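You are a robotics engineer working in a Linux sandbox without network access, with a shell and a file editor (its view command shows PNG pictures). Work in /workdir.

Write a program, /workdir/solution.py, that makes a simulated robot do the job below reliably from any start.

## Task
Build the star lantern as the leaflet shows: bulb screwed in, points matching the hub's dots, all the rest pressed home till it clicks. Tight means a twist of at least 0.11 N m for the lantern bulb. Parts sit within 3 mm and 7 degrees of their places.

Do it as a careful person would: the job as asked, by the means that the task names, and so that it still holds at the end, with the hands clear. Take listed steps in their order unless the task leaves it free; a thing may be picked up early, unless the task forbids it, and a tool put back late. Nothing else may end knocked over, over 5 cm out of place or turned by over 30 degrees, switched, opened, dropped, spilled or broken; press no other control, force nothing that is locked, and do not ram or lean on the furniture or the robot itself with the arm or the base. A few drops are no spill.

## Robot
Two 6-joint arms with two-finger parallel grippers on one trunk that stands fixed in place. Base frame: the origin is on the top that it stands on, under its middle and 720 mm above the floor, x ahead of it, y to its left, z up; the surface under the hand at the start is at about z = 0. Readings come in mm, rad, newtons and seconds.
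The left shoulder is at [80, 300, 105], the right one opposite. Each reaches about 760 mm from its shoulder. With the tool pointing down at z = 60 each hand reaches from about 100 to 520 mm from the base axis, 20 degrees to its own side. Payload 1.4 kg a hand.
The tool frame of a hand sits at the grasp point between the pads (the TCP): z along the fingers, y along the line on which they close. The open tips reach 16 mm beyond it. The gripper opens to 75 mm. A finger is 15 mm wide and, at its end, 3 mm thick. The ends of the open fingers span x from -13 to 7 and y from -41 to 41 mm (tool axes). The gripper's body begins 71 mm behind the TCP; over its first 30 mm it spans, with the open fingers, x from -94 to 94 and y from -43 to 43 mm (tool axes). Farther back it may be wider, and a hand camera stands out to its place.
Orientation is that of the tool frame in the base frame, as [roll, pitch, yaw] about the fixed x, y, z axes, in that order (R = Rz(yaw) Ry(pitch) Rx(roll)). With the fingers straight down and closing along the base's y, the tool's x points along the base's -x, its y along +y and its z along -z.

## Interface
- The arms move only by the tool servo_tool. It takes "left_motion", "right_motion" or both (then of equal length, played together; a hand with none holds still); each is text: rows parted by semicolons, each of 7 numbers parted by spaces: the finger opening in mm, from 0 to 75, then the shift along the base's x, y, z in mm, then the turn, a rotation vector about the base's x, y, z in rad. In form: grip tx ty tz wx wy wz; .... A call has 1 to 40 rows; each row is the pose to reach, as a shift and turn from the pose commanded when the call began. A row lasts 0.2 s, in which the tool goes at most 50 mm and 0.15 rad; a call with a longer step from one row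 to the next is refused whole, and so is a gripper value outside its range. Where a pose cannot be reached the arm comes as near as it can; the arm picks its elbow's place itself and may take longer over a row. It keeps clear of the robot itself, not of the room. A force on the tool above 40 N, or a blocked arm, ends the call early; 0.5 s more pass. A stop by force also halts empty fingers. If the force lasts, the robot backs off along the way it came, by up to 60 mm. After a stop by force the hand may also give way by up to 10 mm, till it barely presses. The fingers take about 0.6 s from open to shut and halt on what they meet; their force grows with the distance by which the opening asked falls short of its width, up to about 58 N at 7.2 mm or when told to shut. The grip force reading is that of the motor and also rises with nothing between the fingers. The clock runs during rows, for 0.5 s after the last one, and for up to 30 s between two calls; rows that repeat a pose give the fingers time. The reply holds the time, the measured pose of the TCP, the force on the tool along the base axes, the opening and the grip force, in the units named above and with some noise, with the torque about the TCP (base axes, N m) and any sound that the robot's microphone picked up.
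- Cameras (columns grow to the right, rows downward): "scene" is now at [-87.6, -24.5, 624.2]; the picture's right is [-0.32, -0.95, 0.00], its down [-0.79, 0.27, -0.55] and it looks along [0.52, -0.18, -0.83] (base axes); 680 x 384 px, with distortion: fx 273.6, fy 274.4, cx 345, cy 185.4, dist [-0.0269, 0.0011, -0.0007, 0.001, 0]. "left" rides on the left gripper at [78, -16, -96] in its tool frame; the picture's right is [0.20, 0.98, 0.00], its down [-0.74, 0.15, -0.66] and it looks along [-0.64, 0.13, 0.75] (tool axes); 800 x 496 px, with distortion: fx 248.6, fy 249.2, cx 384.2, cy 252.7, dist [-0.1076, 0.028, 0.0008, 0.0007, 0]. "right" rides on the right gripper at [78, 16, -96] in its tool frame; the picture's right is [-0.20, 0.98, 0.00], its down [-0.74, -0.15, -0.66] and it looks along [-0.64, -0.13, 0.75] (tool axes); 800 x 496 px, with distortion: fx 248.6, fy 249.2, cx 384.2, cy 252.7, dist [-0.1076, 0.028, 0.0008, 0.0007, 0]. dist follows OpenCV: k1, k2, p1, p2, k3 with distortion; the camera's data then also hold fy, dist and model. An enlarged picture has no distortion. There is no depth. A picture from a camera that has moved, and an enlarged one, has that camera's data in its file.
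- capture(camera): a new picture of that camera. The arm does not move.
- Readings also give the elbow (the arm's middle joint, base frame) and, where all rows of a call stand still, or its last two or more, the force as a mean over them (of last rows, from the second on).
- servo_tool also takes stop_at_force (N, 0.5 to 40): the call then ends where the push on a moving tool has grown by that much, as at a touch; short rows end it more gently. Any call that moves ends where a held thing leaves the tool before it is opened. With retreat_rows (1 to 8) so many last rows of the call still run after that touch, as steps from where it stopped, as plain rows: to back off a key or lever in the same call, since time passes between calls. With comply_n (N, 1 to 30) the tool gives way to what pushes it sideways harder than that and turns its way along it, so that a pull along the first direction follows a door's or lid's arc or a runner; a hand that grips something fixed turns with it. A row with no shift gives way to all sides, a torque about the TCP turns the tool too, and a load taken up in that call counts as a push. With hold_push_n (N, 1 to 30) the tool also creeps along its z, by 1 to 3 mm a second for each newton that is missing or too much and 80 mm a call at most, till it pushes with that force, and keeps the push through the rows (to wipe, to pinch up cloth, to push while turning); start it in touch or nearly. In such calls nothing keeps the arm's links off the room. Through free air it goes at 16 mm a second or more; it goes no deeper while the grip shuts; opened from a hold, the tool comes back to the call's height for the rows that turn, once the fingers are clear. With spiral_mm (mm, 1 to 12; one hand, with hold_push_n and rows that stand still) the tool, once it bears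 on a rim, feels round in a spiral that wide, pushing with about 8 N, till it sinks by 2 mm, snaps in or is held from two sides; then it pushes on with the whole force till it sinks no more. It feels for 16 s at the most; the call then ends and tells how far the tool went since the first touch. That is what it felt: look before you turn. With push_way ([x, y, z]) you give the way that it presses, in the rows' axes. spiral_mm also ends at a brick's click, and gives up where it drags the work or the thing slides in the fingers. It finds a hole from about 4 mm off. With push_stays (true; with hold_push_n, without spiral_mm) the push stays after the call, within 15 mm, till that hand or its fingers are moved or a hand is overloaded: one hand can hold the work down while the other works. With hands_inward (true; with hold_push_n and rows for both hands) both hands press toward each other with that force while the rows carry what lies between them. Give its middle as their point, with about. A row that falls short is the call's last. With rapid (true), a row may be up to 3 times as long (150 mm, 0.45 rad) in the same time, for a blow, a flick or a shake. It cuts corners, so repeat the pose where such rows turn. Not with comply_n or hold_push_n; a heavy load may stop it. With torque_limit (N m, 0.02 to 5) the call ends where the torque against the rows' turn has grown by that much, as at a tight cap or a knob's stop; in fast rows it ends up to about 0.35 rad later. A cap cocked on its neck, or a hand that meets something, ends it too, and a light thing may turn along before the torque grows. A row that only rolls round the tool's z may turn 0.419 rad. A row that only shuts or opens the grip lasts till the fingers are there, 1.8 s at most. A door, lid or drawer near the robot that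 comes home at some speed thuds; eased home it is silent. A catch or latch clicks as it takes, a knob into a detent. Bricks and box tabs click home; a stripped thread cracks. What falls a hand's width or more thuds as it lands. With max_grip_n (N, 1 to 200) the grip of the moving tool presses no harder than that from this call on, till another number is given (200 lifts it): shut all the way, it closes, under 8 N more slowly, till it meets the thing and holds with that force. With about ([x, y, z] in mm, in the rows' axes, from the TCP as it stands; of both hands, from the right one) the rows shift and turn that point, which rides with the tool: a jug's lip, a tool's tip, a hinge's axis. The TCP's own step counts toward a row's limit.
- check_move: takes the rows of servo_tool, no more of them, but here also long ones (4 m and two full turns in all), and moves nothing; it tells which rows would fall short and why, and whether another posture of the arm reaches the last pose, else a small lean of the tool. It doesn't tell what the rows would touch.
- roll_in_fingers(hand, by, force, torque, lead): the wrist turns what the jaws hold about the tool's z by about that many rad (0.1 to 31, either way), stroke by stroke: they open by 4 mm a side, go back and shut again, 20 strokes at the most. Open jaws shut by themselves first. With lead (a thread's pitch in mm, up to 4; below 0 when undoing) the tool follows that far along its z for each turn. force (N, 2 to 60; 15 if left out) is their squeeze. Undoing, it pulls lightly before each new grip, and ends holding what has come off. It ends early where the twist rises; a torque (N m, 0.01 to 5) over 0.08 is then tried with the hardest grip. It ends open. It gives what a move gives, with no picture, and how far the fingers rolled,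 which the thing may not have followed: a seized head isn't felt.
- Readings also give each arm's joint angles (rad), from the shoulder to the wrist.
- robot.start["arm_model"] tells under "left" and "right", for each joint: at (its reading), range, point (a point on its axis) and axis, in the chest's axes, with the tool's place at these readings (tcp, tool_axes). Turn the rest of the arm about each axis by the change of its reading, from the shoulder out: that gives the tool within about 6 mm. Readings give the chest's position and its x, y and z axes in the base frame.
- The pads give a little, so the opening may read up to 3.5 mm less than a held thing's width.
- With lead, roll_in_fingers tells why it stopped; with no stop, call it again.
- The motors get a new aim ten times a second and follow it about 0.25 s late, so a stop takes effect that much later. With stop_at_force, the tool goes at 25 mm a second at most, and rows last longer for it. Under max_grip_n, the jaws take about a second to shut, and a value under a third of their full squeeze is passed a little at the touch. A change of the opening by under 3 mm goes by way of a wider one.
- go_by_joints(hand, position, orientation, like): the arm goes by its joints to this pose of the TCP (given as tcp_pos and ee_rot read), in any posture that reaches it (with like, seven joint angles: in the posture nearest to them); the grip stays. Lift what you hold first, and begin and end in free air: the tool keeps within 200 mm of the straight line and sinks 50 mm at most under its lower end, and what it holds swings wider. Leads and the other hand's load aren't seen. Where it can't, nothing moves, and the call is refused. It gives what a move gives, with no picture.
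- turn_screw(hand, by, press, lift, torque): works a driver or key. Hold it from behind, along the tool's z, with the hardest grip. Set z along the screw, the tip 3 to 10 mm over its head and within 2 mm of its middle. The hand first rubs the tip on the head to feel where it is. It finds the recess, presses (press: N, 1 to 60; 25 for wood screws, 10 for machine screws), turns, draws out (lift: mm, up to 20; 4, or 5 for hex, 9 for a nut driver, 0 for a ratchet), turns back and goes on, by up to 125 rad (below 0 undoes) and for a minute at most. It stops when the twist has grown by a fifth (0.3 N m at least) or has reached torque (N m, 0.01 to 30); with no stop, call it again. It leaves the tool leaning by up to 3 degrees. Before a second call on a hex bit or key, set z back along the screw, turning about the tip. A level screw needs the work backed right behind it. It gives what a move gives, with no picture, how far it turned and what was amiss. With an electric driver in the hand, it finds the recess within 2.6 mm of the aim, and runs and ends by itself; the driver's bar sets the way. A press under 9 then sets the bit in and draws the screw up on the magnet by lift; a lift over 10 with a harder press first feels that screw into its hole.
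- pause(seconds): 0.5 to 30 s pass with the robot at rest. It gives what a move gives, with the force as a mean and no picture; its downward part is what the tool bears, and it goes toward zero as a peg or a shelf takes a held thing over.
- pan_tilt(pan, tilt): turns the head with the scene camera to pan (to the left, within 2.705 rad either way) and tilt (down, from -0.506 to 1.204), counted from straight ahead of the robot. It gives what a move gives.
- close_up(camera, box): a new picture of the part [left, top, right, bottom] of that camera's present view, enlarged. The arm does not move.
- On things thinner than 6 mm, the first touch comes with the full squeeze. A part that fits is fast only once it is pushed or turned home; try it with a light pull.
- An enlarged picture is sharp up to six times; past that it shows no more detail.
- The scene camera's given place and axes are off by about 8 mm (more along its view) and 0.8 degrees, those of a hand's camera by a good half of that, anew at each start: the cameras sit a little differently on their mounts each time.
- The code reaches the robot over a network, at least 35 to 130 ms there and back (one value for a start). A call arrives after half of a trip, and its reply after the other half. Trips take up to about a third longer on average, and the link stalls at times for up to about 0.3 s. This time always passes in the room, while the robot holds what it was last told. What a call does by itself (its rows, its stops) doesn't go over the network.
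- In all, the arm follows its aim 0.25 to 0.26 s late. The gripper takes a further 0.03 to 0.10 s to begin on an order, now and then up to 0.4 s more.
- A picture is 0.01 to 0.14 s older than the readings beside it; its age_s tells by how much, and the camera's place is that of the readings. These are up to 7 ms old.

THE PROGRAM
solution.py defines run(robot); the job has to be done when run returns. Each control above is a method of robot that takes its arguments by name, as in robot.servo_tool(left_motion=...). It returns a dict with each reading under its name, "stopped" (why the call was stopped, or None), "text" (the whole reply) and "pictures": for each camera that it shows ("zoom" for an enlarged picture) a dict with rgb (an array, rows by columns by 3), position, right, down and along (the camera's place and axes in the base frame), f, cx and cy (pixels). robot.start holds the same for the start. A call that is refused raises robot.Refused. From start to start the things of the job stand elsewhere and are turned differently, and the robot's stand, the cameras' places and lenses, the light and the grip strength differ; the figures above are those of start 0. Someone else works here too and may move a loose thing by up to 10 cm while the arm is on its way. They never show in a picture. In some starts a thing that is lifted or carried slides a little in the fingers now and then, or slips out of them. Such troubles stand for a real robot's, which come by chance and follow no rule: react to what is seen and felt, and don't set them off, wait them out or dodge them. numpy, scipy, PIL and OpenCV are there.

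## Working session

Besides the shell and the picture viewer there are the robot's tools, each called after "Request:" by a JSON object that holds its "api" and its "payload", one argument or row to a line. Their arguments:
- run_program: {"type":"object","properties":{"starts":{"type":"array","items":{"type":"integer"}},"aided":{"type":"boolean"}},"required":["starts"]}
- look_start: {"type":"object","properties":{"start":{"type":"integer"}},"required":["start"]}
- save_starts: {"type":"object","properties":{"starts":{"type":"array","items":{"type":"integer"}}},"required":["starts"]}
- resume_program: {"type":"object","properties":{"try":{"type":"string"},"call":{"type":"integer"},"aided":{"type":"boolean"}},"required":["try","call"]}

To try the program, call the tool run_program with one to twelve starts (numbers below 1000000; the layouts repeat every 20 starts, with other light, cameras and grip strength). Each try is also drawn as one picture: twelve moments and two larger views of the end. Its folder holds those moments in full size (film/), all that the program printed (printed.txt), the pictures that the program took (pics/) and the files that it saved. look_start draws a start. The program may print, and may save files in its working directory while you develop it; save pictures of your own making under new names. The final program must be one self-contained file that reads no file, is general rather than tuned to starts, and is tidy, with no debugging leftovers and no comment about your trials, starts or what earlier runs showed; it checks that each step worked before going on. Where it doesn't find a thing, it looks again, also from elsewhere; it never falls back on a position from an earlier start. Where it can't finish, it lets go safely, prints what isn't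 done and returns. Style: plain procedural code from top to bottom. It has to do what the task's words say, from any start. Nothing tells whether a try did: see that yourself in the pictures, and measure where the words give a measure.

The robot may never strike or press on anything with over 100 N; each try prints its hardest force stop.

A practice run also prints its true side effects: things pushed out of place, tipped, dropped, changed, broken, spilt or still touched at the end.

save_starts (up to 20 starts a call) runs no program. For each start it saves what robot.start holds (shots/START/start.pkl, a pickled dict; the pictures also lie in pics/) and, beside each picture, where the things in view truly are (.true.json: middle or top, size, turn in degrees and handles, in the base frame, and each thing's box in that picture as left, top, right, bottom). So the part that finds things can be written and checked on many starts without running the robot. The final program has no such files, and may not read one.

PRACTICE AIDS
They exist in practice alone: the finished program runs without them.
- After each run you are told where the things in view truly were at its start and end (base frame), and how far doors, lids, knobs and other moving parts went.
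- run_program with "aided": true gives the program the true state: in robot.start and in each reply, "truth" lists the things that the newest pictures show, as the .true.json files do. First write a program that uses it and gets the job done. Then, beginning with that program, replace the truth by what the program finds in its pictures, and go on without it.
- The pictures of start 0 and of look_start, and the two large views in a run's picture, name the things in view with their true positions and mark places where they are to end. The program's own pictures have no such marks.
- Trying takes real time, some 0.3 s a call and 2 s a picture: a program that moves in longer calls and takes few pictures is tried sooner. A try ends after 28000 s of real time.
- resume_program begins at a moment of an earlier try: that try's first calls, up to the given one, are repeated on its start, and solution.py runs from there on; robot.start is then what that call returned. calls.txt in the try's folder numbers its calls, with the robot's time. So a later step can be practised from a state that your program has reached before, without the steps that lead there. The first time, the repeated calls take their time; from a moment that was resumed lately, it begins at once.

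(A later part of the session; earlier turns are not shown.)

```bash
cd /workdir/dev; cat e_find.py
```

```text
from d_arm import *
# ---------------------------------------------------------------- finding things

KEY_COLOUR = {"hub": WHITE, "dome": WHITE, "ring": GOLD, "red point": RED, "green point": GREEN, "yellow point": GOLD,
              "tassel": PINK, "loop": GOLD, "battery": BLUE, "bulb": WHITE}
BLOB_SIZE = {"hub": 36, "dome": 26, "ring": 32, "red point": 17, "green point": 17, "yellow point": 17, "tassel": 9,
             "loop": 8, "battery": 5, "bulb": 7}
WAYS = {kind: ways_to_lie(kind) for kind in MESH}


def middle_of(kind, pose):
    return apply(pose, MIDDLE[kind])


def ground_at(job, place):
    local = apply(inv(hub_pose(job["cal"])), place)
    return BOARD_TOP * (((abs(local[..., 0] - 2) < 160) & (abs(local[..., 1]) < 380)) | (not job["hub_found"]))


def height_over_ground(job, kind, pose):
    points = apply(pose, MESH[kind]["points"])
    return float((points[:, 2] - ground_at(job, points)).min()) - on_stand(job, kind, middle_of(kind, pose))


def on_stand(job, kind, place):
    return 16.0 * (kind == "loop" and norm(apply(inv(hub_pose(job["cal"])), place)[:2] - [-107, -330]) < 30)


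def placed_meshes(job, but=None):
    """Meshes and poses (base frame) of the hub and of the known parts that no hand holds."""
    things = [(MESH[part["kind"]], pose_of(job, part)) for part in job["parts"] if part is not but and part["state"] != "held"]
    return things + [(HUB, hub_pose(job["cal"]))] * job["hub_found"]


def pose_of(job, part):
    """A loose part's pose is kept in the base frame, a held one's in the tool's and a mounted one's in the hub's."""
    if part["state"] == "held":
        return tool(job, part["hand"]) @ part["pose"]
    return hub_pose(job["cal"]) @ part["pose"] if part["state"] == "mounted" else part["pose"]


def robot_cover(job, view):
    """What hides things in a view: a hand camera's own fingers, or the arms in the head's picture."""
    if view["camera"] != "scene":
        return [(finger_mesh(gap(job, view["camera"])), tool(job, view["camera"]))]
    links = []
    for hand in HANDS:
        T = read_pose(job["reading"], hand)
        chain = [shoulder(hand) * [1, 1, 0], shoulder(hand), np.array(job["reading"][hand + "_elbow"]), apply(T, -WRIST_TO_TOOL),
                 apply(T, [-44, 0, -60])]
        links += [(lathe([(0, -20), (32, -10), (32, norm(b - a) + 10), (0, norm(b - a) + 20)], DARK, n=8), frame(a, turn_between(UP, b - a)))
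                  for a, b in zip(chain, chain[1:])]
    return links


def refit(view, mesh, pose, mm, degrees, covers=(), reaches=(14, 7, 4), axes=np.eye(4), about=(0, 0, 0)):
    """Fits a mesh near a pose (base frame). mm and degrees tell how far its point `about` may be off along the axes."""
    to_camera = inv(view["pose"])
    R = axes[:3, :3].T @ pose[:3, :3]
    A = np.block([[R, R @ np.cross(np.eye(3), about).T], [np.zeros((3, 3)), R]])
    T, quality, known = fit_pose(view, mesh, to_camera @ pose, A.T @ spread(mm, degrees) @ A, reaches,
                                 [(other, to_camera @ U) for other, U in covers])
    dbg_fit(view, mesh, T, covers, quality)
    return view["pose"] @ T, quality, known


def match(view, kind, poses, reach, covers=(), level=True):
    """Slides the part's coloured outline, in each of the poses, over the picture by up to reach mm.
    Gives scores and poses, the best first. With level the poses keep their height, else their distance."""
    local = apply(inv(view["pose"]), middle_of(kind, poses[0]))
    if local[2] < 20:
        return []
    step, half = RADIUS[kind] / 26, 34
    pad = math.ceil(reach / step)
    aim = frame(turn=turn_between([0, 0, 1], local))
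    f = norm(local) / step
    small, wide = [dict(f=f, centre=np.full(2, n - 0.5), size=np.full(2, 2 * n)) for n in (half, half + pad)]
    grid = np.arange(2 * (half + pad)) - (half + pad - 0.5)
    path = pixels(view, apply(aim, np.stack([*np.meshgrid(grid, grid), np.full((len(grid),) * 2, f)], -1))).astype(np.float32)
    to_camera = inv(view["pose"] @ aim)
    seen = ((path >= 0) & (path < view["size"])).all(-1)
    for other, U in covers:
        seen &= paint(wide, other, to_camera @ U, 1) == 0
    mesh = MESH[kind]
    if "point" in kind:
        mesh = dict(mesh, colour=np.full(len(mesh["colour"]), KEY_COLOUR[kind]))
    maps = {colour: np.where(seen, read_at(view["maps"][colour], path), np.float32(0.3))
            for colour in np.unique(mesh["colour"]) if colour not in (DARK, METAL)}
    results = []
    for pose in poses:
        labels = paint(small, mesh, to_camera @ pose, 1)
        rim = (cv2.dilate(labels, np.ones((7, 7), np.uint8)) > 0) & (labels == 0)
        areas = {colour: max(1, np.count_nonzero(labels == colour)) for colour in maps}
        total = sum(area ** 0.7 for area in areas.values())
        score = sum(cv2.matchTemplate(maps[colour], ((labels == colour) / area - rim / max(1, rim.sum())).astype(np.float32),
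                                      cv2.TM_CCORR) * area ** 0.7 / total for colour, area in areas.items())
        row, column = np.unravel_index(score.argmax(), score.shape)
        middle, eye = middle_of(kind, pose), view["pose"][:3, 3]
        ray = apply(inv(to_camera), apply(to_camera, middle) + np.array([column - pad, row - pad, 0]) * step) - eye
        if level and ray[2] < -1:
            ray *= (middle[2] - eye[2]) / ray[2]
        results.append((float(score.max()), shift(*(eye + ray - middle)) @ pose))
    return sorted(results, key=lambda result: -result[0])


def laid_at(job, kind, place):
    """For each attitude, the poses in which a part may lie at a place."""
    base = shift(place[0], place[1], ground_at(job, place) + on_stand(job, kind, place))
    return [[base @ way for way in ways] for ways in WAYS[kind]]


def fit_resting(job, view, kind, pose, covers, reaches=(14, 7, 4), lateral=8.0):
    """Fits a part that rests on the table or the board, and settles it there along the line of sight."""
    upright = kind in ("bulb", "battery", "tassel") and abs(pose[2, 0 if kind == "tassel" else 2]) > 0.9
    degrees = (1.5, 1.5, 20) if upright or kind == "hub" else (8, 8, 20)
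    axes = np.eye(4)
    if kind == "tassel" and not upright:
        axes, degrees = spin("z", yaw_of(pose)), (25, 5, 20)
    pose, quality, known = refit(view, MESH[kind], pose, (lateral, lateral, 2.5), degrees, covers, reaches, axes, MIDDLE[kind])
    ray = middle_of(kind, pose) - view["pose"][:3, 3]
    drop = np.clip(height_over_ground(job, kind, pose), -30, 30)
    if view["camera"] != "scene":
        drop *= 0.5 * math.exp(-(drop / 8) ** 2)
    return shift(*ray * drop / max(-ray[2], 0.3 * norm(ray))) @ pose, quality, known


def recognise(job, view, kind, place, reach, but=None):
    """Looks for a part that lies anyhow within reach of a place. Gives how sure that is, and the pose."""
    covers = robot_cover(job, view)
    expected = [[but["pose"]]] if but and norm(middle_of(kind, but["pose"]) - place) < 1 else []
    groups = [match(view, kind, poses, reach, covers) for poses in laid_at(job, kind, place)]
    if not all(groups):
        return 0.0, None
    top, found = max((group[0] for group in groups), key=lambda guess: guess[0])
    found = middle_of(kind, found)
    if abs(ground_at(job, found) - ground_at(job, place)) > 1:
        groups += [match(view, kind, poses, 15, covers) for poses in laid_at(job, kind, found)]
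    pixel = view["f"] / norm(np.asarray(place) - view["pose"][:3, 3])
    reaches = [int(np.clip(pixel * RADIUS[kind] * share, least, 30)) for share, least in ((0.2, 6), (0.1, 5), (0.03, 4))]
    near = [(mesh, U) for mesh, U in placed_meshes(job, but) if 25 < norm(U[:3, 3] - place) < 120]
    best = 0.0, None
    for group in [match(view, kind, poses, reach, covers) for poses in expected] + groups:
        for score, pose in group[:4 if kind == "hub" else 2]:
            if score > max(0.3, top - 0.2, group[0][0] - 0.1) and norm(middle_of(kind, pose) - found) < 25:
                pose, quality, _ = fit_resting(job, view, kind, pose, covers + near, reaches)
                score = max([0.0] + [score for score, _ in match(view, kind, [pose], 1, covers)])
                sure = math.sqrt(quality * score) - 0.04 * (kind in ROUND and pose[2, 2] < 0.5)
                dbg_note("   guess", kind, "score %.2f quality %.2f sure %.2f" % (score, quality, sure), middle_of(kind, pose).round(1), pose[2, :3].round(2))
                if sure > best[0]:
                    best = sure, pose
    return best


def likely_places(job, view, kind, but=None):
    """Where the picture has unexplained patches of the part's colour and size."""
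    spacing = max(2.0, BLOB_SIZE[kind] / 4)
    xs, ys = np.meshgrid(np.arange(-40, 780, spacing), np.arange(-800, 800, spacing), indexing="ij")
    grid = np.stack([xs, ys, np.full(xs.shape, 6 + MIDDLE[kind][2])], -1)
    local = apply(inv(view["pose"]), grid)
    taken = np.zeros(view["size"][::-1], np.uint8)
    for mesh, U in placed_meshes(job, but) + robot_cover(job, view) + [(LEAFLET_SHEET, hub_pose(job["cal"]))] * job["hub_found"]:
        paint(view, mesh, inv(view["pose"]) @ U, 1, taken)
    colour = view["maps"][KEY_COLOUR[kind]] * (cv2.dilate(taken, np.ones((5, 5), np.uint8)) == 0)
    path = pixels(view, local)
    inside = ((path >= 0) & (path < view["size"])).all(-1) & (local[..., 2] > 20)
    top = read_at(colour, path) * inside
    near, far = [cv2.GaussianBlur(top, (0, 0), k * BLOB_SIZE[kind] / spacing) for k in (0.7, 1.6)]
    strength = near - far
    peaks = (strength >= cv2.dilate(strength, np.ones((7, 7)))) & (strength > 0.12)
    return [place for place in grid[peaks][np.argsort(-strength[peaks])] if open_ground(job, place)][:8]


def open_ground(job, place):
    """Whether a part can lie at this place."""
    x, y, _ = apply(inv(hub_pose(job["cal"])), place)
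    taken = x > FAR_WALL or abs(y) > SIDE_WALL or any(x0 + 8 < x and y0 + 8 < y < y1 - 8 for x0, y0, y1 in (LEAFLET, SHIRT))
    return not (job["hub_found"] and taken) and 55 < min(math.dist(place[:2], shoulder(hand)[:2]) for hand in HANDS) < 700


def missing(job, kind):
    return sum(step == kind for step, _ in STEPS) - sum(part["kind"] == kind for part in job["parts"])


def find_in(job, view, kind, but=None):
    """Parts of a kind in a view that are not known yet, each checked in an enlarged picture."""
    guesses = [match(view, kind, sum(laid_at(job, kind, place), [])[::3 if kind == "tassel" else 1], 0.5 * RADIUS[kind] + 5,
                     robot_cover(job, view)) for place in likely_places(job, view, kind, but)]
    for score, pose in sorted((guess[0] for guess in guesses if guess), key=lambda guess: -guess[0])[:4]:
        place = middle_of(kind, pose)
        known = [middle_of(part["kind"], pose_of(job, part)) for part in job["parts"] if part is not but and part["kind"] == kind]
        known += [other for sort, other in job["mirages"] if sort == kind and norm(place - view["pose"][:3, 3]) > 300]
        if score < 0.4 or any(norm(other - place) < 0.8 * RADIUS[kind] * (kind != "tassel") + 2 for other in known):
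            continue
        close = look(job, view["camera"], place, RADIUS[kind] + 15)
        sure, pose = recognise(job, close, kind, place, 12, but) if close else (0, None)
        if sure > 0.5 and open_ground(job, middle_of(kind, pose)) and all(norm(other - middle_of(kind, pose)) > 10 for other in known):
            yield pose


def take_stock(job, view):
    for kind in KEY_COLOUR:
        if view and missing(job, kind) > 0:
            for pose in find_in(job, view, kind):
                job["parts"].append(dict(kind=kind, pose=pose, state="loose"))
                if not missing(job, kind):
                    break
```

```bash
cd /workdir/dev; cat f_plan.py
```

```text
from e_find import *
# ---------------------------------------------------------------- grasps

def finger_back(z):
    return np.interp(z, [-71, -58, -40, -12, 16], [-88, -75, -51, -26.5, -5])


def fan(kind, centre, width, depth, floor, pitches, steepest, axes=np.eye(4), slacks=(), cost=0.0):
    """Grasps that close on one pair of faces, pitched about the closing line. The tips pass the centre by depth. Those
    pitched by steepest at most may mount the part, and keep above floor. Grasps with the same key hold the part alike;
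    a slack is a lean that the part follows as the pads close."""
    grasps = []
    for side in (0,) if kind in ROUND else (0, 180):
        for pitch in pitches:
            hold = shift(*centre) @ axes @ spin("z", side) @ spin("y", pitch) @ DOWN @ shift(-1, 0, depth - 16)
            final = abs(pitch) <= steepest
            if final:
                hold = shift(z=max(0.0, floor - apply(hold, [[-5, 0, 16], [7, 0, 16]])[:, 2].min())) @ hold
            x, y, z = apply(inv(hold), MESH[kind]["points"]).T
            if ((abs(abs(y) - width / 2 - 8) < 6.5) & (z < 15.7) & (x < 8) & (x > finger_back(z))).any():
                continue
            for turn in range(0, 360, 15) if kind in ROUND else [0]:
                for lean in (0, *slacks, *(-slack for slack in slacks)):
                    pose = spin("z", turn) @ hold
                    grasps.append(dict(key=(width, round(yaw_of(axes)) + side, pitch), hold=pose, width=width, final=final, lean=lean,
                                       tool=turned(pose, axes[:3, 0] * math.radians(lean), centre), centre=apply(inv(pose), centre),
                                       cost=cost + abs(lean) / 2))
    return grasps


def eye_grasps(kind, pitches, cost):
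    """Grasps on the square eye with one finger over its stem. Their pitch rolls the part about its length."""
    return [grasp for pitch in pitches
            for grasp in fan(kind, (0, 0, 5), 13.7, 0.7 - abs(pitch) / 28, 0, [pitch], 45, spin("z", 90), cost=cost)]


GRASPS = {kind: fan(kind, (5.5, 0, 10), 54, 4.5, 5.5, (0, -12, 12, -24, 24, -33, 33, -40, 40), 25, slacks=(6, 12))
          for kind in ("red point", "yellow point", "green point")}
GRASPS["bulb"] = fan("bulb", (0, 0, 21), 18, 5, 14, (0, -15, 15, -30, 30, -50, 50, -90, 90, -70, 70), 50)
GRASPS["battery"] = fan("battery", (0, 0, 22), 12, 4, 16, (0, -15, 15, -30, 30, -50, 50, -90, 90, -70, 70), 50)
GRASPS["ring"] = fan("ring", (0, 0, 13), 71.2, 6, 6, (0, -15, 15, -30, 30), 30)
GRASPS["dome"] = fan("dome", (0, 0, 51.5), 17.4, 4.5, 47, (0, -15, 15, -30, 30), 30)
GRASPS["loop"] = (fan("loop", (0, 0, 5.5), 13.7, 3, 2.5, (0, -15, 15, -30, 30), 30, slacks=(8,)) +
                  eye_grasps("loop", (0, -15, 15, -30, 30), 12))
GRASPS["tassel"] = (fan("tassel", (0, 0, 5.5), 13.7, 3, 2.5, range(-180, 180, 12), 36, slacks=(12, 24)) +
                    eye_grasps("tassel", range(-54, 55, 9), 2) +
                    fan("tassel", (0, 0, 5), 9.2, 3, 0, range(-180, 180, 12), -1, spin("x", 90), slacks=(12, 24)))
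TOOLS = {kind: np.array([grasp["tool"] for grasp in grasps]) for kind, grasps in GRASPS.items()}

# ---------------------------------------------------------------- room to move

CELL, CORNER, TALL = 2.0, np.array([-400.0, -1000.0]), 2000.0
FOLDED = np.array([0.0, -0.25, 1.75, 1.35, math.pi / 2, 0.0])
LANTERN = join(*(moved(MESH[kind], seat) for kind, seat in STEPS))


@functools.lru_cache(maxsize=None)
def gripper_points(hand, width, opening, margin):
    """Points on the gripper, grown by a margin, and in the space that its fingers sweep between two openings."""
    def span(a, b, step):
        return np.linspace(a, b, 2 + int((b - a) / step))

    points = []
    for z in (16, 11, 5, -3, -12, -22, -33, -45, -58):
        more = margin + 0.04 * (16 - z)
        thick = np.interp(z, [-58, -40, -12, 16], [27, 16.9, 6.3, 2.2])
        points += [(x, s * y, z) for x in span(finger_back(z) - more, 7 + more, 9) for s in (-1, 1)
                   for y in span(width / 2 + 1, opening / 2 + thick + more, 9)]
    more = margin + 1
    side = max(43, opening / 2 + 27) + more
    points += [(x, y, z) for x in span(-94 - more, 10 + more, 15) for y in span(-side, side, 15) for z in (-71 + more, -105)]
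    points += [(x, 16 * MIRROR[hand] + y, z) for x, z in ((35, -90), (62, -100), (78, -93), (94 + more, -82 + more), (112 + more, -100), (80, -135))
               for y in (-25 - more, 0, 25 + more)]
    points += [(-44 + 45 * math.cos(a), 45 * math.sin(a), z) for a in np.arange(8) * math.pi / 4 for z in (-130, -200)]
    return np.array(points)


def height_map(job, hand, but=None, more=()):
    """The height of whatever a hand has to keep above, cell by cell."""
    H = hub_pose(job["cal"])
    patches = []
    for mesh, U in placed_meshes(job, but) + [(BOARD, H), *more]:
        corners = apply(U, mesh["points"])[mesh["quads"]]
        patches += zip(corners[:, :, 2].max(1), corners)

    def block(x0, x1, y0, y1, top, T=H):
        patches.append((top, apply(T, [[x0, y0, 0], [x1, y0, 0], [x1, y1, 0], [x0, y1, 0]])))

    def column(T, r, top):
        patches.append((top, apply(T, [[r * math.cos(a), r * math.sin(a), 0] for a in np.arange(12) * math.pi / 6])))

    for k in range(20):
        block(LEAFLET[0] + 4.8 * k, FAR_WALL, *LEAFLET[1:], 13.3 * (k + 1))
    for inset, top in ((0, 25), (25, 50), (50, 75)):
        block(SHIRT[0] + inset, FAR_WALL, SHIRT[1] + inset / 2, SHIRT[2] - inset / 2, top)
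    block(FAR_WALL, 1500, -1500, 1500, TALL)
    block(-1500, 1500, -1500, -SIDE_WALL, TALL)
    block(-1500, 1500, SIDE_WALL + 100, 1500, TALL)
    column(shift(5), 66, 40)
    column(shift(-5), 50, TALL)
    for arm in HANDS:
        at = shift(*shoulder(arm))
        block(-36, 36, -101, 101, 6, at)
        column(at, 45, 150)
        if arm != hand and "parking" in job[arm]:
            block(-110, 300, -85, 85, TALL, at @ spin("z", math.degrees(job[arm]["parking"][0])))
    heights = np.zeros((1000, 700), np.float32)
    for top, corners in sorted(patches, key=lambda patch: patch[0]):
        cv2.fillConvexPoly(heights, np.round((corners[:, :2] - CORNER) / CELL * 8).astype(np.int32), float(top), shift=3)
    return heights


def clearance(heights, points):
    column, row = np.clip(np.round((points[:, :2] - CORNER) / CELL).astype(int), 0, [699, 999]).T
    return float((points[:, 2] - heights[row, column]).min())


def off_upper_arm(hand, q, points):
    """The least distance of points from the arm's own upper link."""
    out = np.array([math.cos(q[0]), math.sin(q[0]), 0])
    along = out * math.sin(q[1]) + [0, 0, math.cos(q[1])]
    relative = points - shoulder(hand) - 20 * out
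    return float(np.linalg.norm(relative - np.clip(relative @ along, 0, UPPER_ARM)[:, None] * along, axis=1).min())


def reach_costs(job, hand, poses, widths):
    """How awkward it is for an arm to bring its fingers to each pose, round things of these widths (without end where
    it can't), and the poses, raised a little where the tips would touch the ground."""
    lean = np.degrees(np.arccos(np.clip(-poses[:, 2, 2], -1, 1)))
    tips = np.stack([poses[:, :3] @ [x, 0, 16, 1] + s * (widths[:, None] / 2 + 5) * poses[:, :3, 1] for x in (-5, 7) for s in (-1, 1)])
    lift = np.maximum(0.0, 1.5 - (tips[..., 2] - ground_at(job, tips)).min(0))
    poses = poses.copy()
    poses[:, 2, 3] += lift
    room = np.minimum(*(joint_room(true_joints(hand, shift(z=z) @ poses, job["cal"])) + z / 1000 for z in (0, 30)))
    costs = 4 * np.maximum(0.0, 1 - room / 0.3) + 0.5 * lift + lean / 15
    for arm, U in job["failures"]:
        costs += 5 * (arm == hand) * (np.linalg.norm((U - poses)[:, :3] * [40, 40, 40, 1], axis=(1, 2)) < 25)
    return np.where((lean < 75) & (lift < 4) & (room > 0.05), costs, np.inf), poses


def room_cost(job, hand, T, width, heights):
    """What it costs that the gripper is hemmed in at T, and how wide it may open there."""
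    q = true_joints(hand, T, job["cal"])
    for cost, slack, margin in ((0, 8, 5), (1.5, 5, 2.5), (4, 3, 1)):
        opening = min(75.0, width + 2 * slack)
        points = apply(T, gripper_points(hand, width, opening, margin))
        if clearance(heights, points) > 0 and off_upper_arm(hand, q, points) > 36:
            return cost, opening
    return math.inf, None


def best_grasps(job, kind, pose, maps, mounting=False):
    """For each hand and way to hold the part at this pose: the cheapest grasp."""
    table = {}
    grasps = GRASPS[kind]
    own = np.array([math.inf if mounting and (grasp["lean"] or not grasp["final"]) else grasp["cost"] for grasp in grasps])
    for hand in HANDS:
        costs, goals = reach_costs(job, hand, pose @ TOOLS[kind], np.array([grasp["width"] for grasp in grasps]))
        costs += own
        for i in np.argsort(costs)[:np.isfinite(costs).sum()]:
            key = hand, grasps[i]["key"]
            best = table[key]["cost"] if key in table else math.inf
            if costs[i] < best:
                more, opening = room_cost(job, hand, goals[i], grasps[i]["width"], maps[hand])
                if costs[i] + more < best:
                    table[key] = dict(grasps[i], hand=hand, cost=costs[i] + more, goal=goals[i], opening=opening, part=pose)
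    return table


def resting_places(job, part):
    """Poses on free, flat spots beside the lantern where a part may be put down to be taken anew."""
    kind = part["kind"]
    heights = np.minimum(*(height_map(job, hand, part, [(LANTERN, hub_pose(job["cal"]))]) for hand in HANDS))
    free = []
    reach = int((min(RADIUS[kind], 45) + 18) / CELL)
    for x in range(130, 540, 20):
        for y in range(-560, 561, 20):
            column, row = ((np.array([x, y]) - CORNER) / CELL).astype(int)
            patch = heights[row - reach:row + reach, column - reach:column + reach]
            if np.ptp(patch) < 1 and patch.max() < 10:
                free.append((x, y, float(patch.max())))
    spots = []
    for wish in ((300, 0), (200, 0), (400, 0), (300, -130), (300, 130), (380, -300), (380, 300), (480, -150), (480, 150), (330, -480)):
        left = [spot for spot in free if all(math.dist(spot, other) > 50 for other in spots)]
        spots += [min(left, key=lambda spot: math.dist(spot[:2], wish))] if left else []
    attitudes = [] if kind == "bulb" else [WAYS[kind][0][0]]
    if kind in ("bulb", "battery") and part["pose"][2, 2] < 0.5 or kind == "tassel":
        attitudes.append(WAYS[kind][-1][0])
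    if kind == "tassel" and abs(part["pose"][2, 1]) > 0.7:
        attitudes.append(WAYS[kind][1 if part["pose"][2, 1] > 0 else 2][0])
    return [shift(*spot) @ spin("z", yaw) @ attitude for spot in spots for attitude in attitudes
            for yaw in ([0] if kind in ROUND and attitude[2, 2] > 0.5 else range(0, 360, 30))]


def plan(job, part, seat, aside=False):
    """The next grasp on a loose part, and where to take the part: to its seat or, if no one grasp serves for both or it
    is only to be put aside, to a resting place on the way. None if there is no way."""
    kind = part["kind"]
    maps = {hand: height_map(job, hand, part) for hand in HANDS}
    picks = best_grasps(job, kind, part["pose"], maps)
    direct = {key: (put["cost"], put, True) for key, put in best_grasps(job, kind, hub_pose(job["cal"]) @ seat, maps, True).items()}
    by_rest = {}

    def cheapest(table, *onwards):
        return min(((table[key]["cost"] + onward[key][0], key, onward[key]) for onward in onwards for key in table if key in onward),
                   default=(math.inf, None, None), key=lambda way: way[0])

    if picks and (aside or cheapest(picks, direct)[0] > 10):
        tables = [best_grasps(job, kind, pose, maps) for pose in resting_places(job, part)]
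        for table in tables * 3:
            rest = min(cheapest(table, direct, by_rest)[0], 100 if aside else math.inf) + 8
            for key, put in table.items():
                if not put["lean"] and put["cost"] + rest < by_rest.get(key, [math.inf])[0]:
                    by_rest[key] = put["cost"] + rest, put, False
    cost, key, onward = cheapest(picks, by_rest, {} if aside else direct)
    return key and dict(cost=cost, part=part, pick=picks[key], put=onward[1], mounts=onward[2])


def in_the_way(job, part, kind, seat):
    """Whether a loose part lies so near a seat that it would hinder the work there or be shut in."""
    footprint = np.ones((500, 500), np.uint8)
    for corners in apply(seat, MESH[kind]["points"])[MESH[kind]["quads"]]:
        cv2.fillConvexPoly(footprint, np.round(corners[:, :2] + 250).astype(np.int32), 0)
    points = apply(inv(hub_pose(job["cal"])) @ part["pose"], MESH[part["kind"]]["points"])
    column, row = np.clip(np.round(points[:, :2] + 250).astype(int), 0, 499).T
    return cv2.distanceTransform(footprint, cv2.DIST_L2, 3)[row, column].min() < 10


def raised(job, hand, T, height):
    """T lifted by as much of the height as the arm can reach."""
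    for lift in np.linspace(height, 0, 8):
        if joint_room(true_joints(hand, shift(z=lift) @ T, job["cal"])) > 0.03:
            break
    return shift(z=lift) @ T


def route(job, hand, goal, heights, load=np.zeros((0, 3))):
    """Joint angles along a free way to the goal (joint angles): straight, or higher up, or by the folded posture."""
    cal, start = job["cal"], joints(job, hand)
    opening = 5.0 * math.ceil(max(gap(job, hand), job[hand]["grip"]) / 5)

    def above(q, height):
        T = true_tool(hand, q, cal)
        top = raised(job, hand, T, max(0.0, height - T[2, 3]))[2, 3] - T[2, 3]
        return [q] + [true_joints(hand, shift(z=z) @ T, cal) for z in np.linspace(0, top, 5)[1:] if top > 1]

    def off_trunk(q):
        return np.r_[MIRROR[hand] * min(MIRROR[hand] * q[0], 0.8), q[1:]]

    def worst(path, margin):
        points = np.vstack([gripper_points(hand, opening, opening, margin), load])
        fine = np.vstack([np.linspace(a, b, 2 + int(np.abs(b - a).max() / 0.05)) for a, b in zip(path, path[1:])])
        return min(clearance(heights, apply(true_tool(hand, q, cal), points)) for q in fine)

    for margin in (10, 1):
        ways = []
        for height, detour in ((0, 0), (90, 0), (115, 0), (145, 0), (115, 1), (145, 1), (115, 2), (145, 2), (180, 0), (180, 2)):
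            up, down = above(start, height), above(goal, height)[::-1]
            a, b = off_trunk(up[-1]), off_trunk(down[0])
            between = [[], [a, b], [a, np.r_[a[0], FOLDED[1:5], a[5]], np.r_[b[0], FOLDED[1:5], b[5]], b]][detour]
            ways.append((worst([up[-1], *between, down[0]], margin), up[1:] + between + down))
            if ways[-1][0] > 12:
                break
        room, path = max(ways, key=lambda way: way[0])
        if room > -1:
            return path
    return None


def choose_parking(job, hand):
    """The folded posture, swung as far outward as the room allows."""
    heights = height_map(job, hand)
    for swing in np.arange(1.2, -0.5, -0.1):
        q = FOLDED + [-MIRROR[hand] * swing, 0, 0, 0, 0, 0]
        if clearance(heights, apply(tool_at(hand, q), gripper_points(hand, 75, 75, 40))) > 0:
            break
    return q
```

```bash
cd /workdir/dev; cat g_skills.py
```

```text
from f_plan import *
# ---------------------------------------------------------------- going places

def held_part(job, hand):
    return next((part for part in job["parts"] if part["state"] == "held" and part["hand"] == hand), None)


def miss(job, hand, T):
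    """How far the fingertips are from where T wants them, a turn counting as it would at 40 mm."""
    now = tool(job, hand)
    return norm(apply(now, [0, 0, 12]) - apply(T, [0, 0, 12])) + 40 * norm(turn_of(T @ inv(now)))


def move_to(job, hand, T, grip=None, tolerance=2.0, tries=1, mm=25.0):
    """Goes straight to T, and makes up for what is missing so many times."""
    path = line_to(job, hand, T)
    if path is None or not glide(job, hand, path, grip, mm):
        return False
    for _ in range(tries):
        if not tolerance < miss(job, hand, T) < 12 or not glide(job, hand, path[-1:]):
            break
    dbg_note("moved, off by", (tool(job, hand)[:3, 3] - T[:3, 3]).round(1), np.degrees(turn_of(tool(job, hand) @ inv(T))).round(1))
    return miss(job, hand, T) < 8


def rise(job, hand, height, grip=None):
    path = line_to(job, hand, raised(job, hand, tool(job, hand), height))
    return path is not None and glide(job, hand, path, grip, 20.0)


def travel(job, hand, goal, grip=None):
    """Takes the hand, with what it holds, by a free way to the goal (joint angles)."""
    part = held_part(job, hand)
    load = apply(part["pose"], MESH[part["kind"]]["points"]) if part else np.zeros((0, 3))
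    path = None if goal is None or joint_room(goal) < 0 else route(job, hand, goal, height_map(job, hand), load)
    if path is None or not glide(job, hand, path, grip):
        dbg_note("no way", hand, goal, path is None)
        return False
    return np.abs(joints(job, hand) - goal).max() < 0.06


def park(job, hand):
    goal = job[hand]["parking"]
    return np.abs(joints(job, hand) - goal).max() < 0.08 or travel(job, hand, goal)


def call_on(job, hand):
    """Gets the other hand out of this one's way."""
    return park(job, HANDS[hand == "left"])


# ---------------------------------------------------------------- calibrating and searching

def star_mesh(job):
    return join(HUB, *(moved(MESH[part["kind"]], part["pose"]) for part in job["parts"] if part["state"] == "mounted"))


def find_hub(job):
    for place in ((330, -130), (330, 130), (330, -330), (330, 330), (200, 0), (480, 0)):
        for pose in find_in(job, scene_view(job, (*place, 0), 640), "hub"):
            view = look(job, "scene", pose[:3, 3], 80)
            fits = [fit_resting(job, view, "hub", pose @ spin("z", 72 * k), ()) for k in range(5)]
            pose, _, known = max(fits, key=lambda fit: fit[1])
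            job["cal"][HUB_PLACE] = *pose[:2, 3], math.radians(yaw_of(pose))
            job["hub_found"] = True
            pose, _, known = refit(view, HUB, pose, 15, 1)
            learn_from_hub(job, view, inv(view["pose"]) @ pose, known)
            return True
    return False


def sight_fingers(job, hand):
    """Learns how the hand's camera sits, from where it sees the fingers."""
    mesh, half = finger_mesh(gap(job, hand)), gap(job, hand) / 2
    view = look(job, hand, apply(tool(job, hand), [[x, y, z] for x, z in ((0, 16), (7, -30)) for y in (-half, half)]), 18)
    to_camera = inv(view["pose"]) @ tool(job, hand)
    guesses = [frame(np.array(offset)) @ to_camera for offset in [(0, 0, 0)] + [(x, y, 0) for x in (-4, 4) for y in (-4, 4)]]
    stiff = spread(8, 0.8)
    seen, quality, known = max((fit_pose(view, mesh, T, stiff, (30, 16, 8, 4), prior=to_camera) for T in guesses), key=lambda fit: fit[1])
    dbg_fit(view, mesh, seen, (), quality)
    if quality > 0.3:
        learn(job, view, lambda cal: inv(camera_pose(view, cal)) @ true_tool(hand, view["joints"], cal), seen, known, False)
    dbg_note("fingers", hand, "%.2f" % quality, job["cal"][SEAT[hand]][:3].round(1), np.degrees(job["cal"][SEAT[hand]][3:]).round(2))
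    return quality > 0.3


def sight_hub(job, hand):
    """Learns the arm's errors from where its camera sees the hub."""
    H = hub_pose(job["cal"])
    view = look(job, hand, H[:3, 3], 95)
    covers = robot_cover(job, view) if view else []
    for _, pose in match(view, "hub", [H], 50, covers, level=False) if view else ():
        pose, quality, known = refit(view, HUB, pose, 10, 4, covers, (24, 14, 7, 4))
        dbg_note("hub", hand, "%.2f" % quality, (pose[:3, 3] - H[:3, 3]).round(1), np.degrees(turn_of(pose @ inv(H))).round(1))
        if quality > 0.45:
            learn_from_hub(job, view, inv(view["pose"]) @ pose, known)
            return True
    return False


def viewpoint(job, hand, place, bearing, lean, back):
    """Joint angles from which the hand's camera sees a place from behind the fingers. bearing counts from the way in
    which the place lies from the shoulder; the hand stays back by so much, or by more if it can't reach."""
    heights = height_map(job, hand)
    way = place[:2] - shoulder(hand)[:2]
    heading = math.degrees(math.atan2(way[1], way[0]))
    for short in range(0, 300, 20):
        T = (shift(place[0], place[1], 115) @ spin("z", heading) @ shift(-short) @ spin("y", -lean) @ spin("z", bearing) @
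             shift(-back) @ DOWN)
        q = true_joints(hand, T, job["cal"])
        points = apply(T, gripper_points(hand, 75, 75, 25))
        if joint_room(q) > 0.08 and clearance(heights, points) > 15 and off_upper_arm(hand, q, points) > 40:
            return q
    return None


def calibrate(job, hand):
    call_on(job, hand)
    sights = 0
    for k, (bearing, lean, back) in enumerate(((0, 20, 40), (60, 10, 20), (-60, 10, 20), (0, 0, 150), (-25, 30, 0), (25, 5, 80))):
        if sights < 4 and travel(job, hand, viewpoint(job, hand, hub_pose(job["cal"])[:3, 3], bearing, lean, back), 30 if k % 2 else 70):
            if k < 2 or not job[hand]["seen"]:
                job[hand]["seen"] |= sight_fingers(job, hand)
            sights += sight_hub(job, hand)
    return sights >= 2 and job[hand]["seen"]


def all_found(job, kinds):
    return not any(missing(job, kind) > 0 for kind in kinds)


def look_round(job, kinds, places):
    for x, y in places:
        if not all_found(job, kinds):
            take_stock(job, scene_view(job, apply(hub_pose(job["cal"]), [x, y, 0]), 620))


def search(job, kinds):
    """Looks over the table, with the head and then with the hands, till no part of these kinds is missing."""
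    H = hub_pose(job["cal"])
    for hand in HANDS:
        park(job, hand)
    look_round(job, kinds, ((90, -170), (90, 230), (-170, -170), (-170, 230), (0, -430), (0, 470), (-250, -450), (280, 330)))
    for back, bearing in ((130, 0), (40, 45), (40, -45)):
        for x, y in ((0, -350), (-100, -500), (120, -480), (-280, -480), (-200, -250), (110, -170), (0, 400), (-200, 350), (200, 300), (-200, 0)):
            place = apply(H, [x, y, 0])
            hand = min(HANDS, key=lambda arm: norm(place - shoulder(arm)))
            if not all_found(job, kinds) and call_on(job, hand) and travel(job, hand, viewpoint(job, hand, place, bearing, 10, back)):
                take_stock(job, look(job, hand, place, 170))
    return all_found(job, kinds)


# ---------------------------------------------------------------- taking a part and putting it down

SQUEEZE = 30


def forget(job, part):
    job["parts"] = [other for other in job["parts"] if other is not part]
    return False


def sight_loose(job, hand, part):
    """Finds a loose part anew with a hand's camera. One that is not near its place any more is forgotten."""
    kind, old = part["kind"], part["pose"]
    place = middle_of(kind, old)
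    view = look(job, hand, place, RADIUS[kind] + 22)
    sure, pose = recognise(job, view, kind, place, 20, part) if view else (0, None)
    if sure < 0.5:
        view = look(job, hand, place, RADIUS[kind] + 130)
        pose = next(find_in(job, view, kind, part), None) if view else None
    if pose is None:
        job["mirages"].append((kind, place))
        return forget(job, part)
    if kind in ROUND and angle(old[:3, 2], pose[:3, 2]) < 20:
        pose[:3, :3] = frame(turn=turn_between(old[:3, 2], pose[:3, 2]))[:3, :3] @ old[:3, :3]
    part["pose"] = pose
    return True


def take(job, part, grasp):
    """Grips a loose part and lifts it. Gives False if it isn't in the hand; what was seen of it is then noted."""
    hand, kind = grasp["hand"], part["kind"]
    above = raised(job, hand, grasp["goal"], 55)
    if not (call_on(job, hand) and travel(job, hand, true_joints(hand, above, job["cal"]), grasp["opening"])):
        job["failures"].append((hand, grasp["goal"]))
        return False
    if not sight_loose(job, hand, part):
        return False
    (cost,), (goal,) = reach_costs(job, hand, np.array([part["pose"] @ grasp["tool"]]), np.array([grasp["width"]]))
    more, opening = room_cost(job, hand, goal, grasp["width"], height_map(job, hand, part)) if cost < math.inf else (0, None)
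    change = norm(turn_of(goal @ inv(grasp["goal"])))
    dbg_note("seen from above", kind, (goal - grasp["goal"])[:3, 3].round(1), np.degrees(turn_of(goal @ inv(grasp["goal"]))).round(1), cost, more)
    if cost + more > grasp["cost"] + 5 or change > 0.35 or norm((goal - grasp["goal"])[:3, 3]) > 25:
        job["failures"].append((hand, grasp["goal"]))
        return False
    hold = inv(part["pose"]) @ goal
    top = apply(part["pose"], MESH[kind]["points"])[:, 2].max()
    for height in (np.clip(top + 4 - apply(goal, [0, 0, 16])[2], 12, 24), 0, 0, 0):
        if not move_to(job, hand, shift(z=height) @ part["pose"] @ hold, opening, tries=2):
            break
        view = look(job, hand, middle_of(kind, part["pose"]), RADIUS[kind] + 8)
        pose, quality, _ = fit_resting(job, view, kind, part["pose"], robot_cover(job, view), (20, 10, 5), 3.0) if view else (None, 0, 0)
        if quality < 0.3:
            break
        part["pose"] = pose
        off = apply(inv(tool(job, hand)) @ shift(z=height) @ pose @ hold, grasp["centre"]) - grasp["centre"]
        dbg_note("approach", round(height), "quality %.2f" % quality, "off", off.round(1))
        if height == 0 and (np.abs(off) < [2.2, 3.0, 1.5]).all():
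            return grip(job, hand, part, grasp)
    else:
        return grip(job, hand, part, grasp)
    job["failures"].append((hand, grasp["goal"]))
    rise(job, hand, 45)
    return False


def grip(job, hand, part, grasp):
    kind, origin = part["kind"], tool(job, hand)
    seen = inv(origin) @ part["pose"]
    opening = job[hand]["grip"]
    set_grip(job, hand, 0, max_grip_n=SQUEEZE)
    dbg_note("gripped", kind, gap(job, hand), job["reading"][hand + "_grasp_force"])
    if not -3.5 < gap(job, hand) - grasp["width"] < 1.5:
        set_grip(job, hand, opening)
        job["failures"].append((hand, grasp["goal"]))
        rise(job, hand, 45)
        return False
    centre = apply(grasp["hold"], grasp["centre"])
    at = apply(seen, centre)
    if kind in ROUND:
        turn = turn_between(seen[:3, 2], seen[:3, 2] * [1, 0, 1])
    else:
        turn = turn_between(seen[:3, :3] @ grasp["hold"][:3, 1], [0, 1, 0])
    part.update(state="held", hand=hand, pose=shift(y=-at[1]) @ turned(seen, turn, at), centre=centre, width=gap(job, hand),
                origin=origin, opening=opening)
    rise(job, hand, 45)
    return check_hold(job, part, first=True)


def still_held(job, part):
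    """Whether the fingers still have the part; if not, they open and it is forgotten."""
    if gap(job, part["hand"]) > part["width"] - 3.5:
        return True
    dbg_note("LOST", part["kind"], gap(job, part["hand"]))
    set_grip(job, part["hand"], part["opening"])
    return forget(job, part)


def sight_held(job, view, part, covers=(), first=False):
    """Finds how the part sits in the fingers. After the first time it is taken to stay so, unless it has plainly slid."""
    kind, T = part["kind"], tool(job, part["hand"])
    old = T @ part["pose"]
    at = apply(old, part["centre"])
    covers = robot_cover(job, view) + list(covers)

    def fit(guess, mm, degrees, reaches):
        return refit(view, MESH[kind], guess, mm, degrees, covers, reaches, T, part["centre"])[:2]

    pose, quality = fit(old, (2, 0.6, 1.5), (1.2, 4, 1.2), (20, 10, 5)) if first else fit(old, 0.15, 0.2, (4,))
    ray = unit(at - view["pose"][:3, 3])
    pose = shift(*-0.5 * ray * (ray @ (apply(pose, part["centre"]) - at))) @ pose if first else old
    if first and kind in ("tassel", "loop") or quality < (0.45 if first else 0.8 * part["quality"]):
        guesses = [turned(old, T[:3, 1] * a, at) for a in np.radians([0, -8, 8, -16, 16, -28, 28])]
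        least = quality + (0.03 if first else 0.1)
        for _, guess in match(view, kind, guesses, 15, covers, level=False)[:4]:
            slid, better = fit(guess, (5, 1, 4), (1.2, 6, 1.2), (24, 12, 6, 4))
            if better > least:
                pose, quality, least = slid, better, better
    change = inv(T) @ pose @ inv(part["pose"])
    dbg_note("held", kind, "%.2f" % quality, (apply(change, apply(inv(T), at)) - apply(inv(T), at)).round(1), np.degrees(turn_of(change)).round(1))
    part.update(pose=inv(T) @ pose, quality=quality if first else part["quality"])


def check_hold(job, part, first=False):
    if not still_held(job, part):
        return False
    sight_held(job, look(job, part["hand"], apply(pose_of(job, part), MESH[part["kind"]]["points"]), 10), part, first=first)
    return True


def carry(job, part, T, height):
    """Takes the held part to where the tool is so high above T."""
    hand = part["hand"]
    arrived = travel(job, hand, true_joints(hand, raised(job, hand, T, height), job["cal"]))
    if not arrived and still_held(job, part):
        arrived = travel(job, hand, true_joints(hand, raised(job, hand, T, height), job["cal"]))
    return still_held(job, part) and arrived


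def let_go(job, part, opening):
    hand = part["hand"]
    bear_on(job, hand, [(tool(job, hand), 0 * UP, 3)], UP)
    part.update(state="loose", pose=pose_of(job, part))
    set_grip(job, hand, opening)
    rise(job, hand, 45)


def set_down(job, part, T, opening):
    """Lowers the held part from above the tool's pose T till it bears on the ground, and lets go."""
    hand = part["hand"]
    move_to(job, hand, shift(z=5) @ T)
    bear_on(job, hand, [(T, 0 * UP, 3), (shift(z=-2) @ T, -1.2 * UP, 5)], apply(part["pose"], part["centre"]))
    let_go(job, part, opening)
    sight_loose(job, hand, part)


def put_down(job, part, put, goal):
    """Sets the held part down so that it rests at the goal."""
    if carry(job, part, goal @ inv(part["pose"]), 40) and check_hold(job, part):
        T = goal @ inv(part["pose"])
        set_down(job, part, T if joint_room(true_joints(part["hand"], T, job["cal"])) > 0.02 else put["goal"], put["opening"])


def put_back(job, part):
    """Sets the held part down where it was taken; failing that, right under the hand."""
    if carry(job, part, part["origin"], 40):
        set_down(job, part, part["origin"], part["opening"])
    elif any(other is part for other in job["parts"]):
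        points = apply(pose_of(job, part), MESH[part["kind"]]["points"])
        set_down(job, part, shift(z=-max(0.0, clearance(height_map(job, part["hand"]), points))) @ tool(job, part["hand"]), part["opening"])
```

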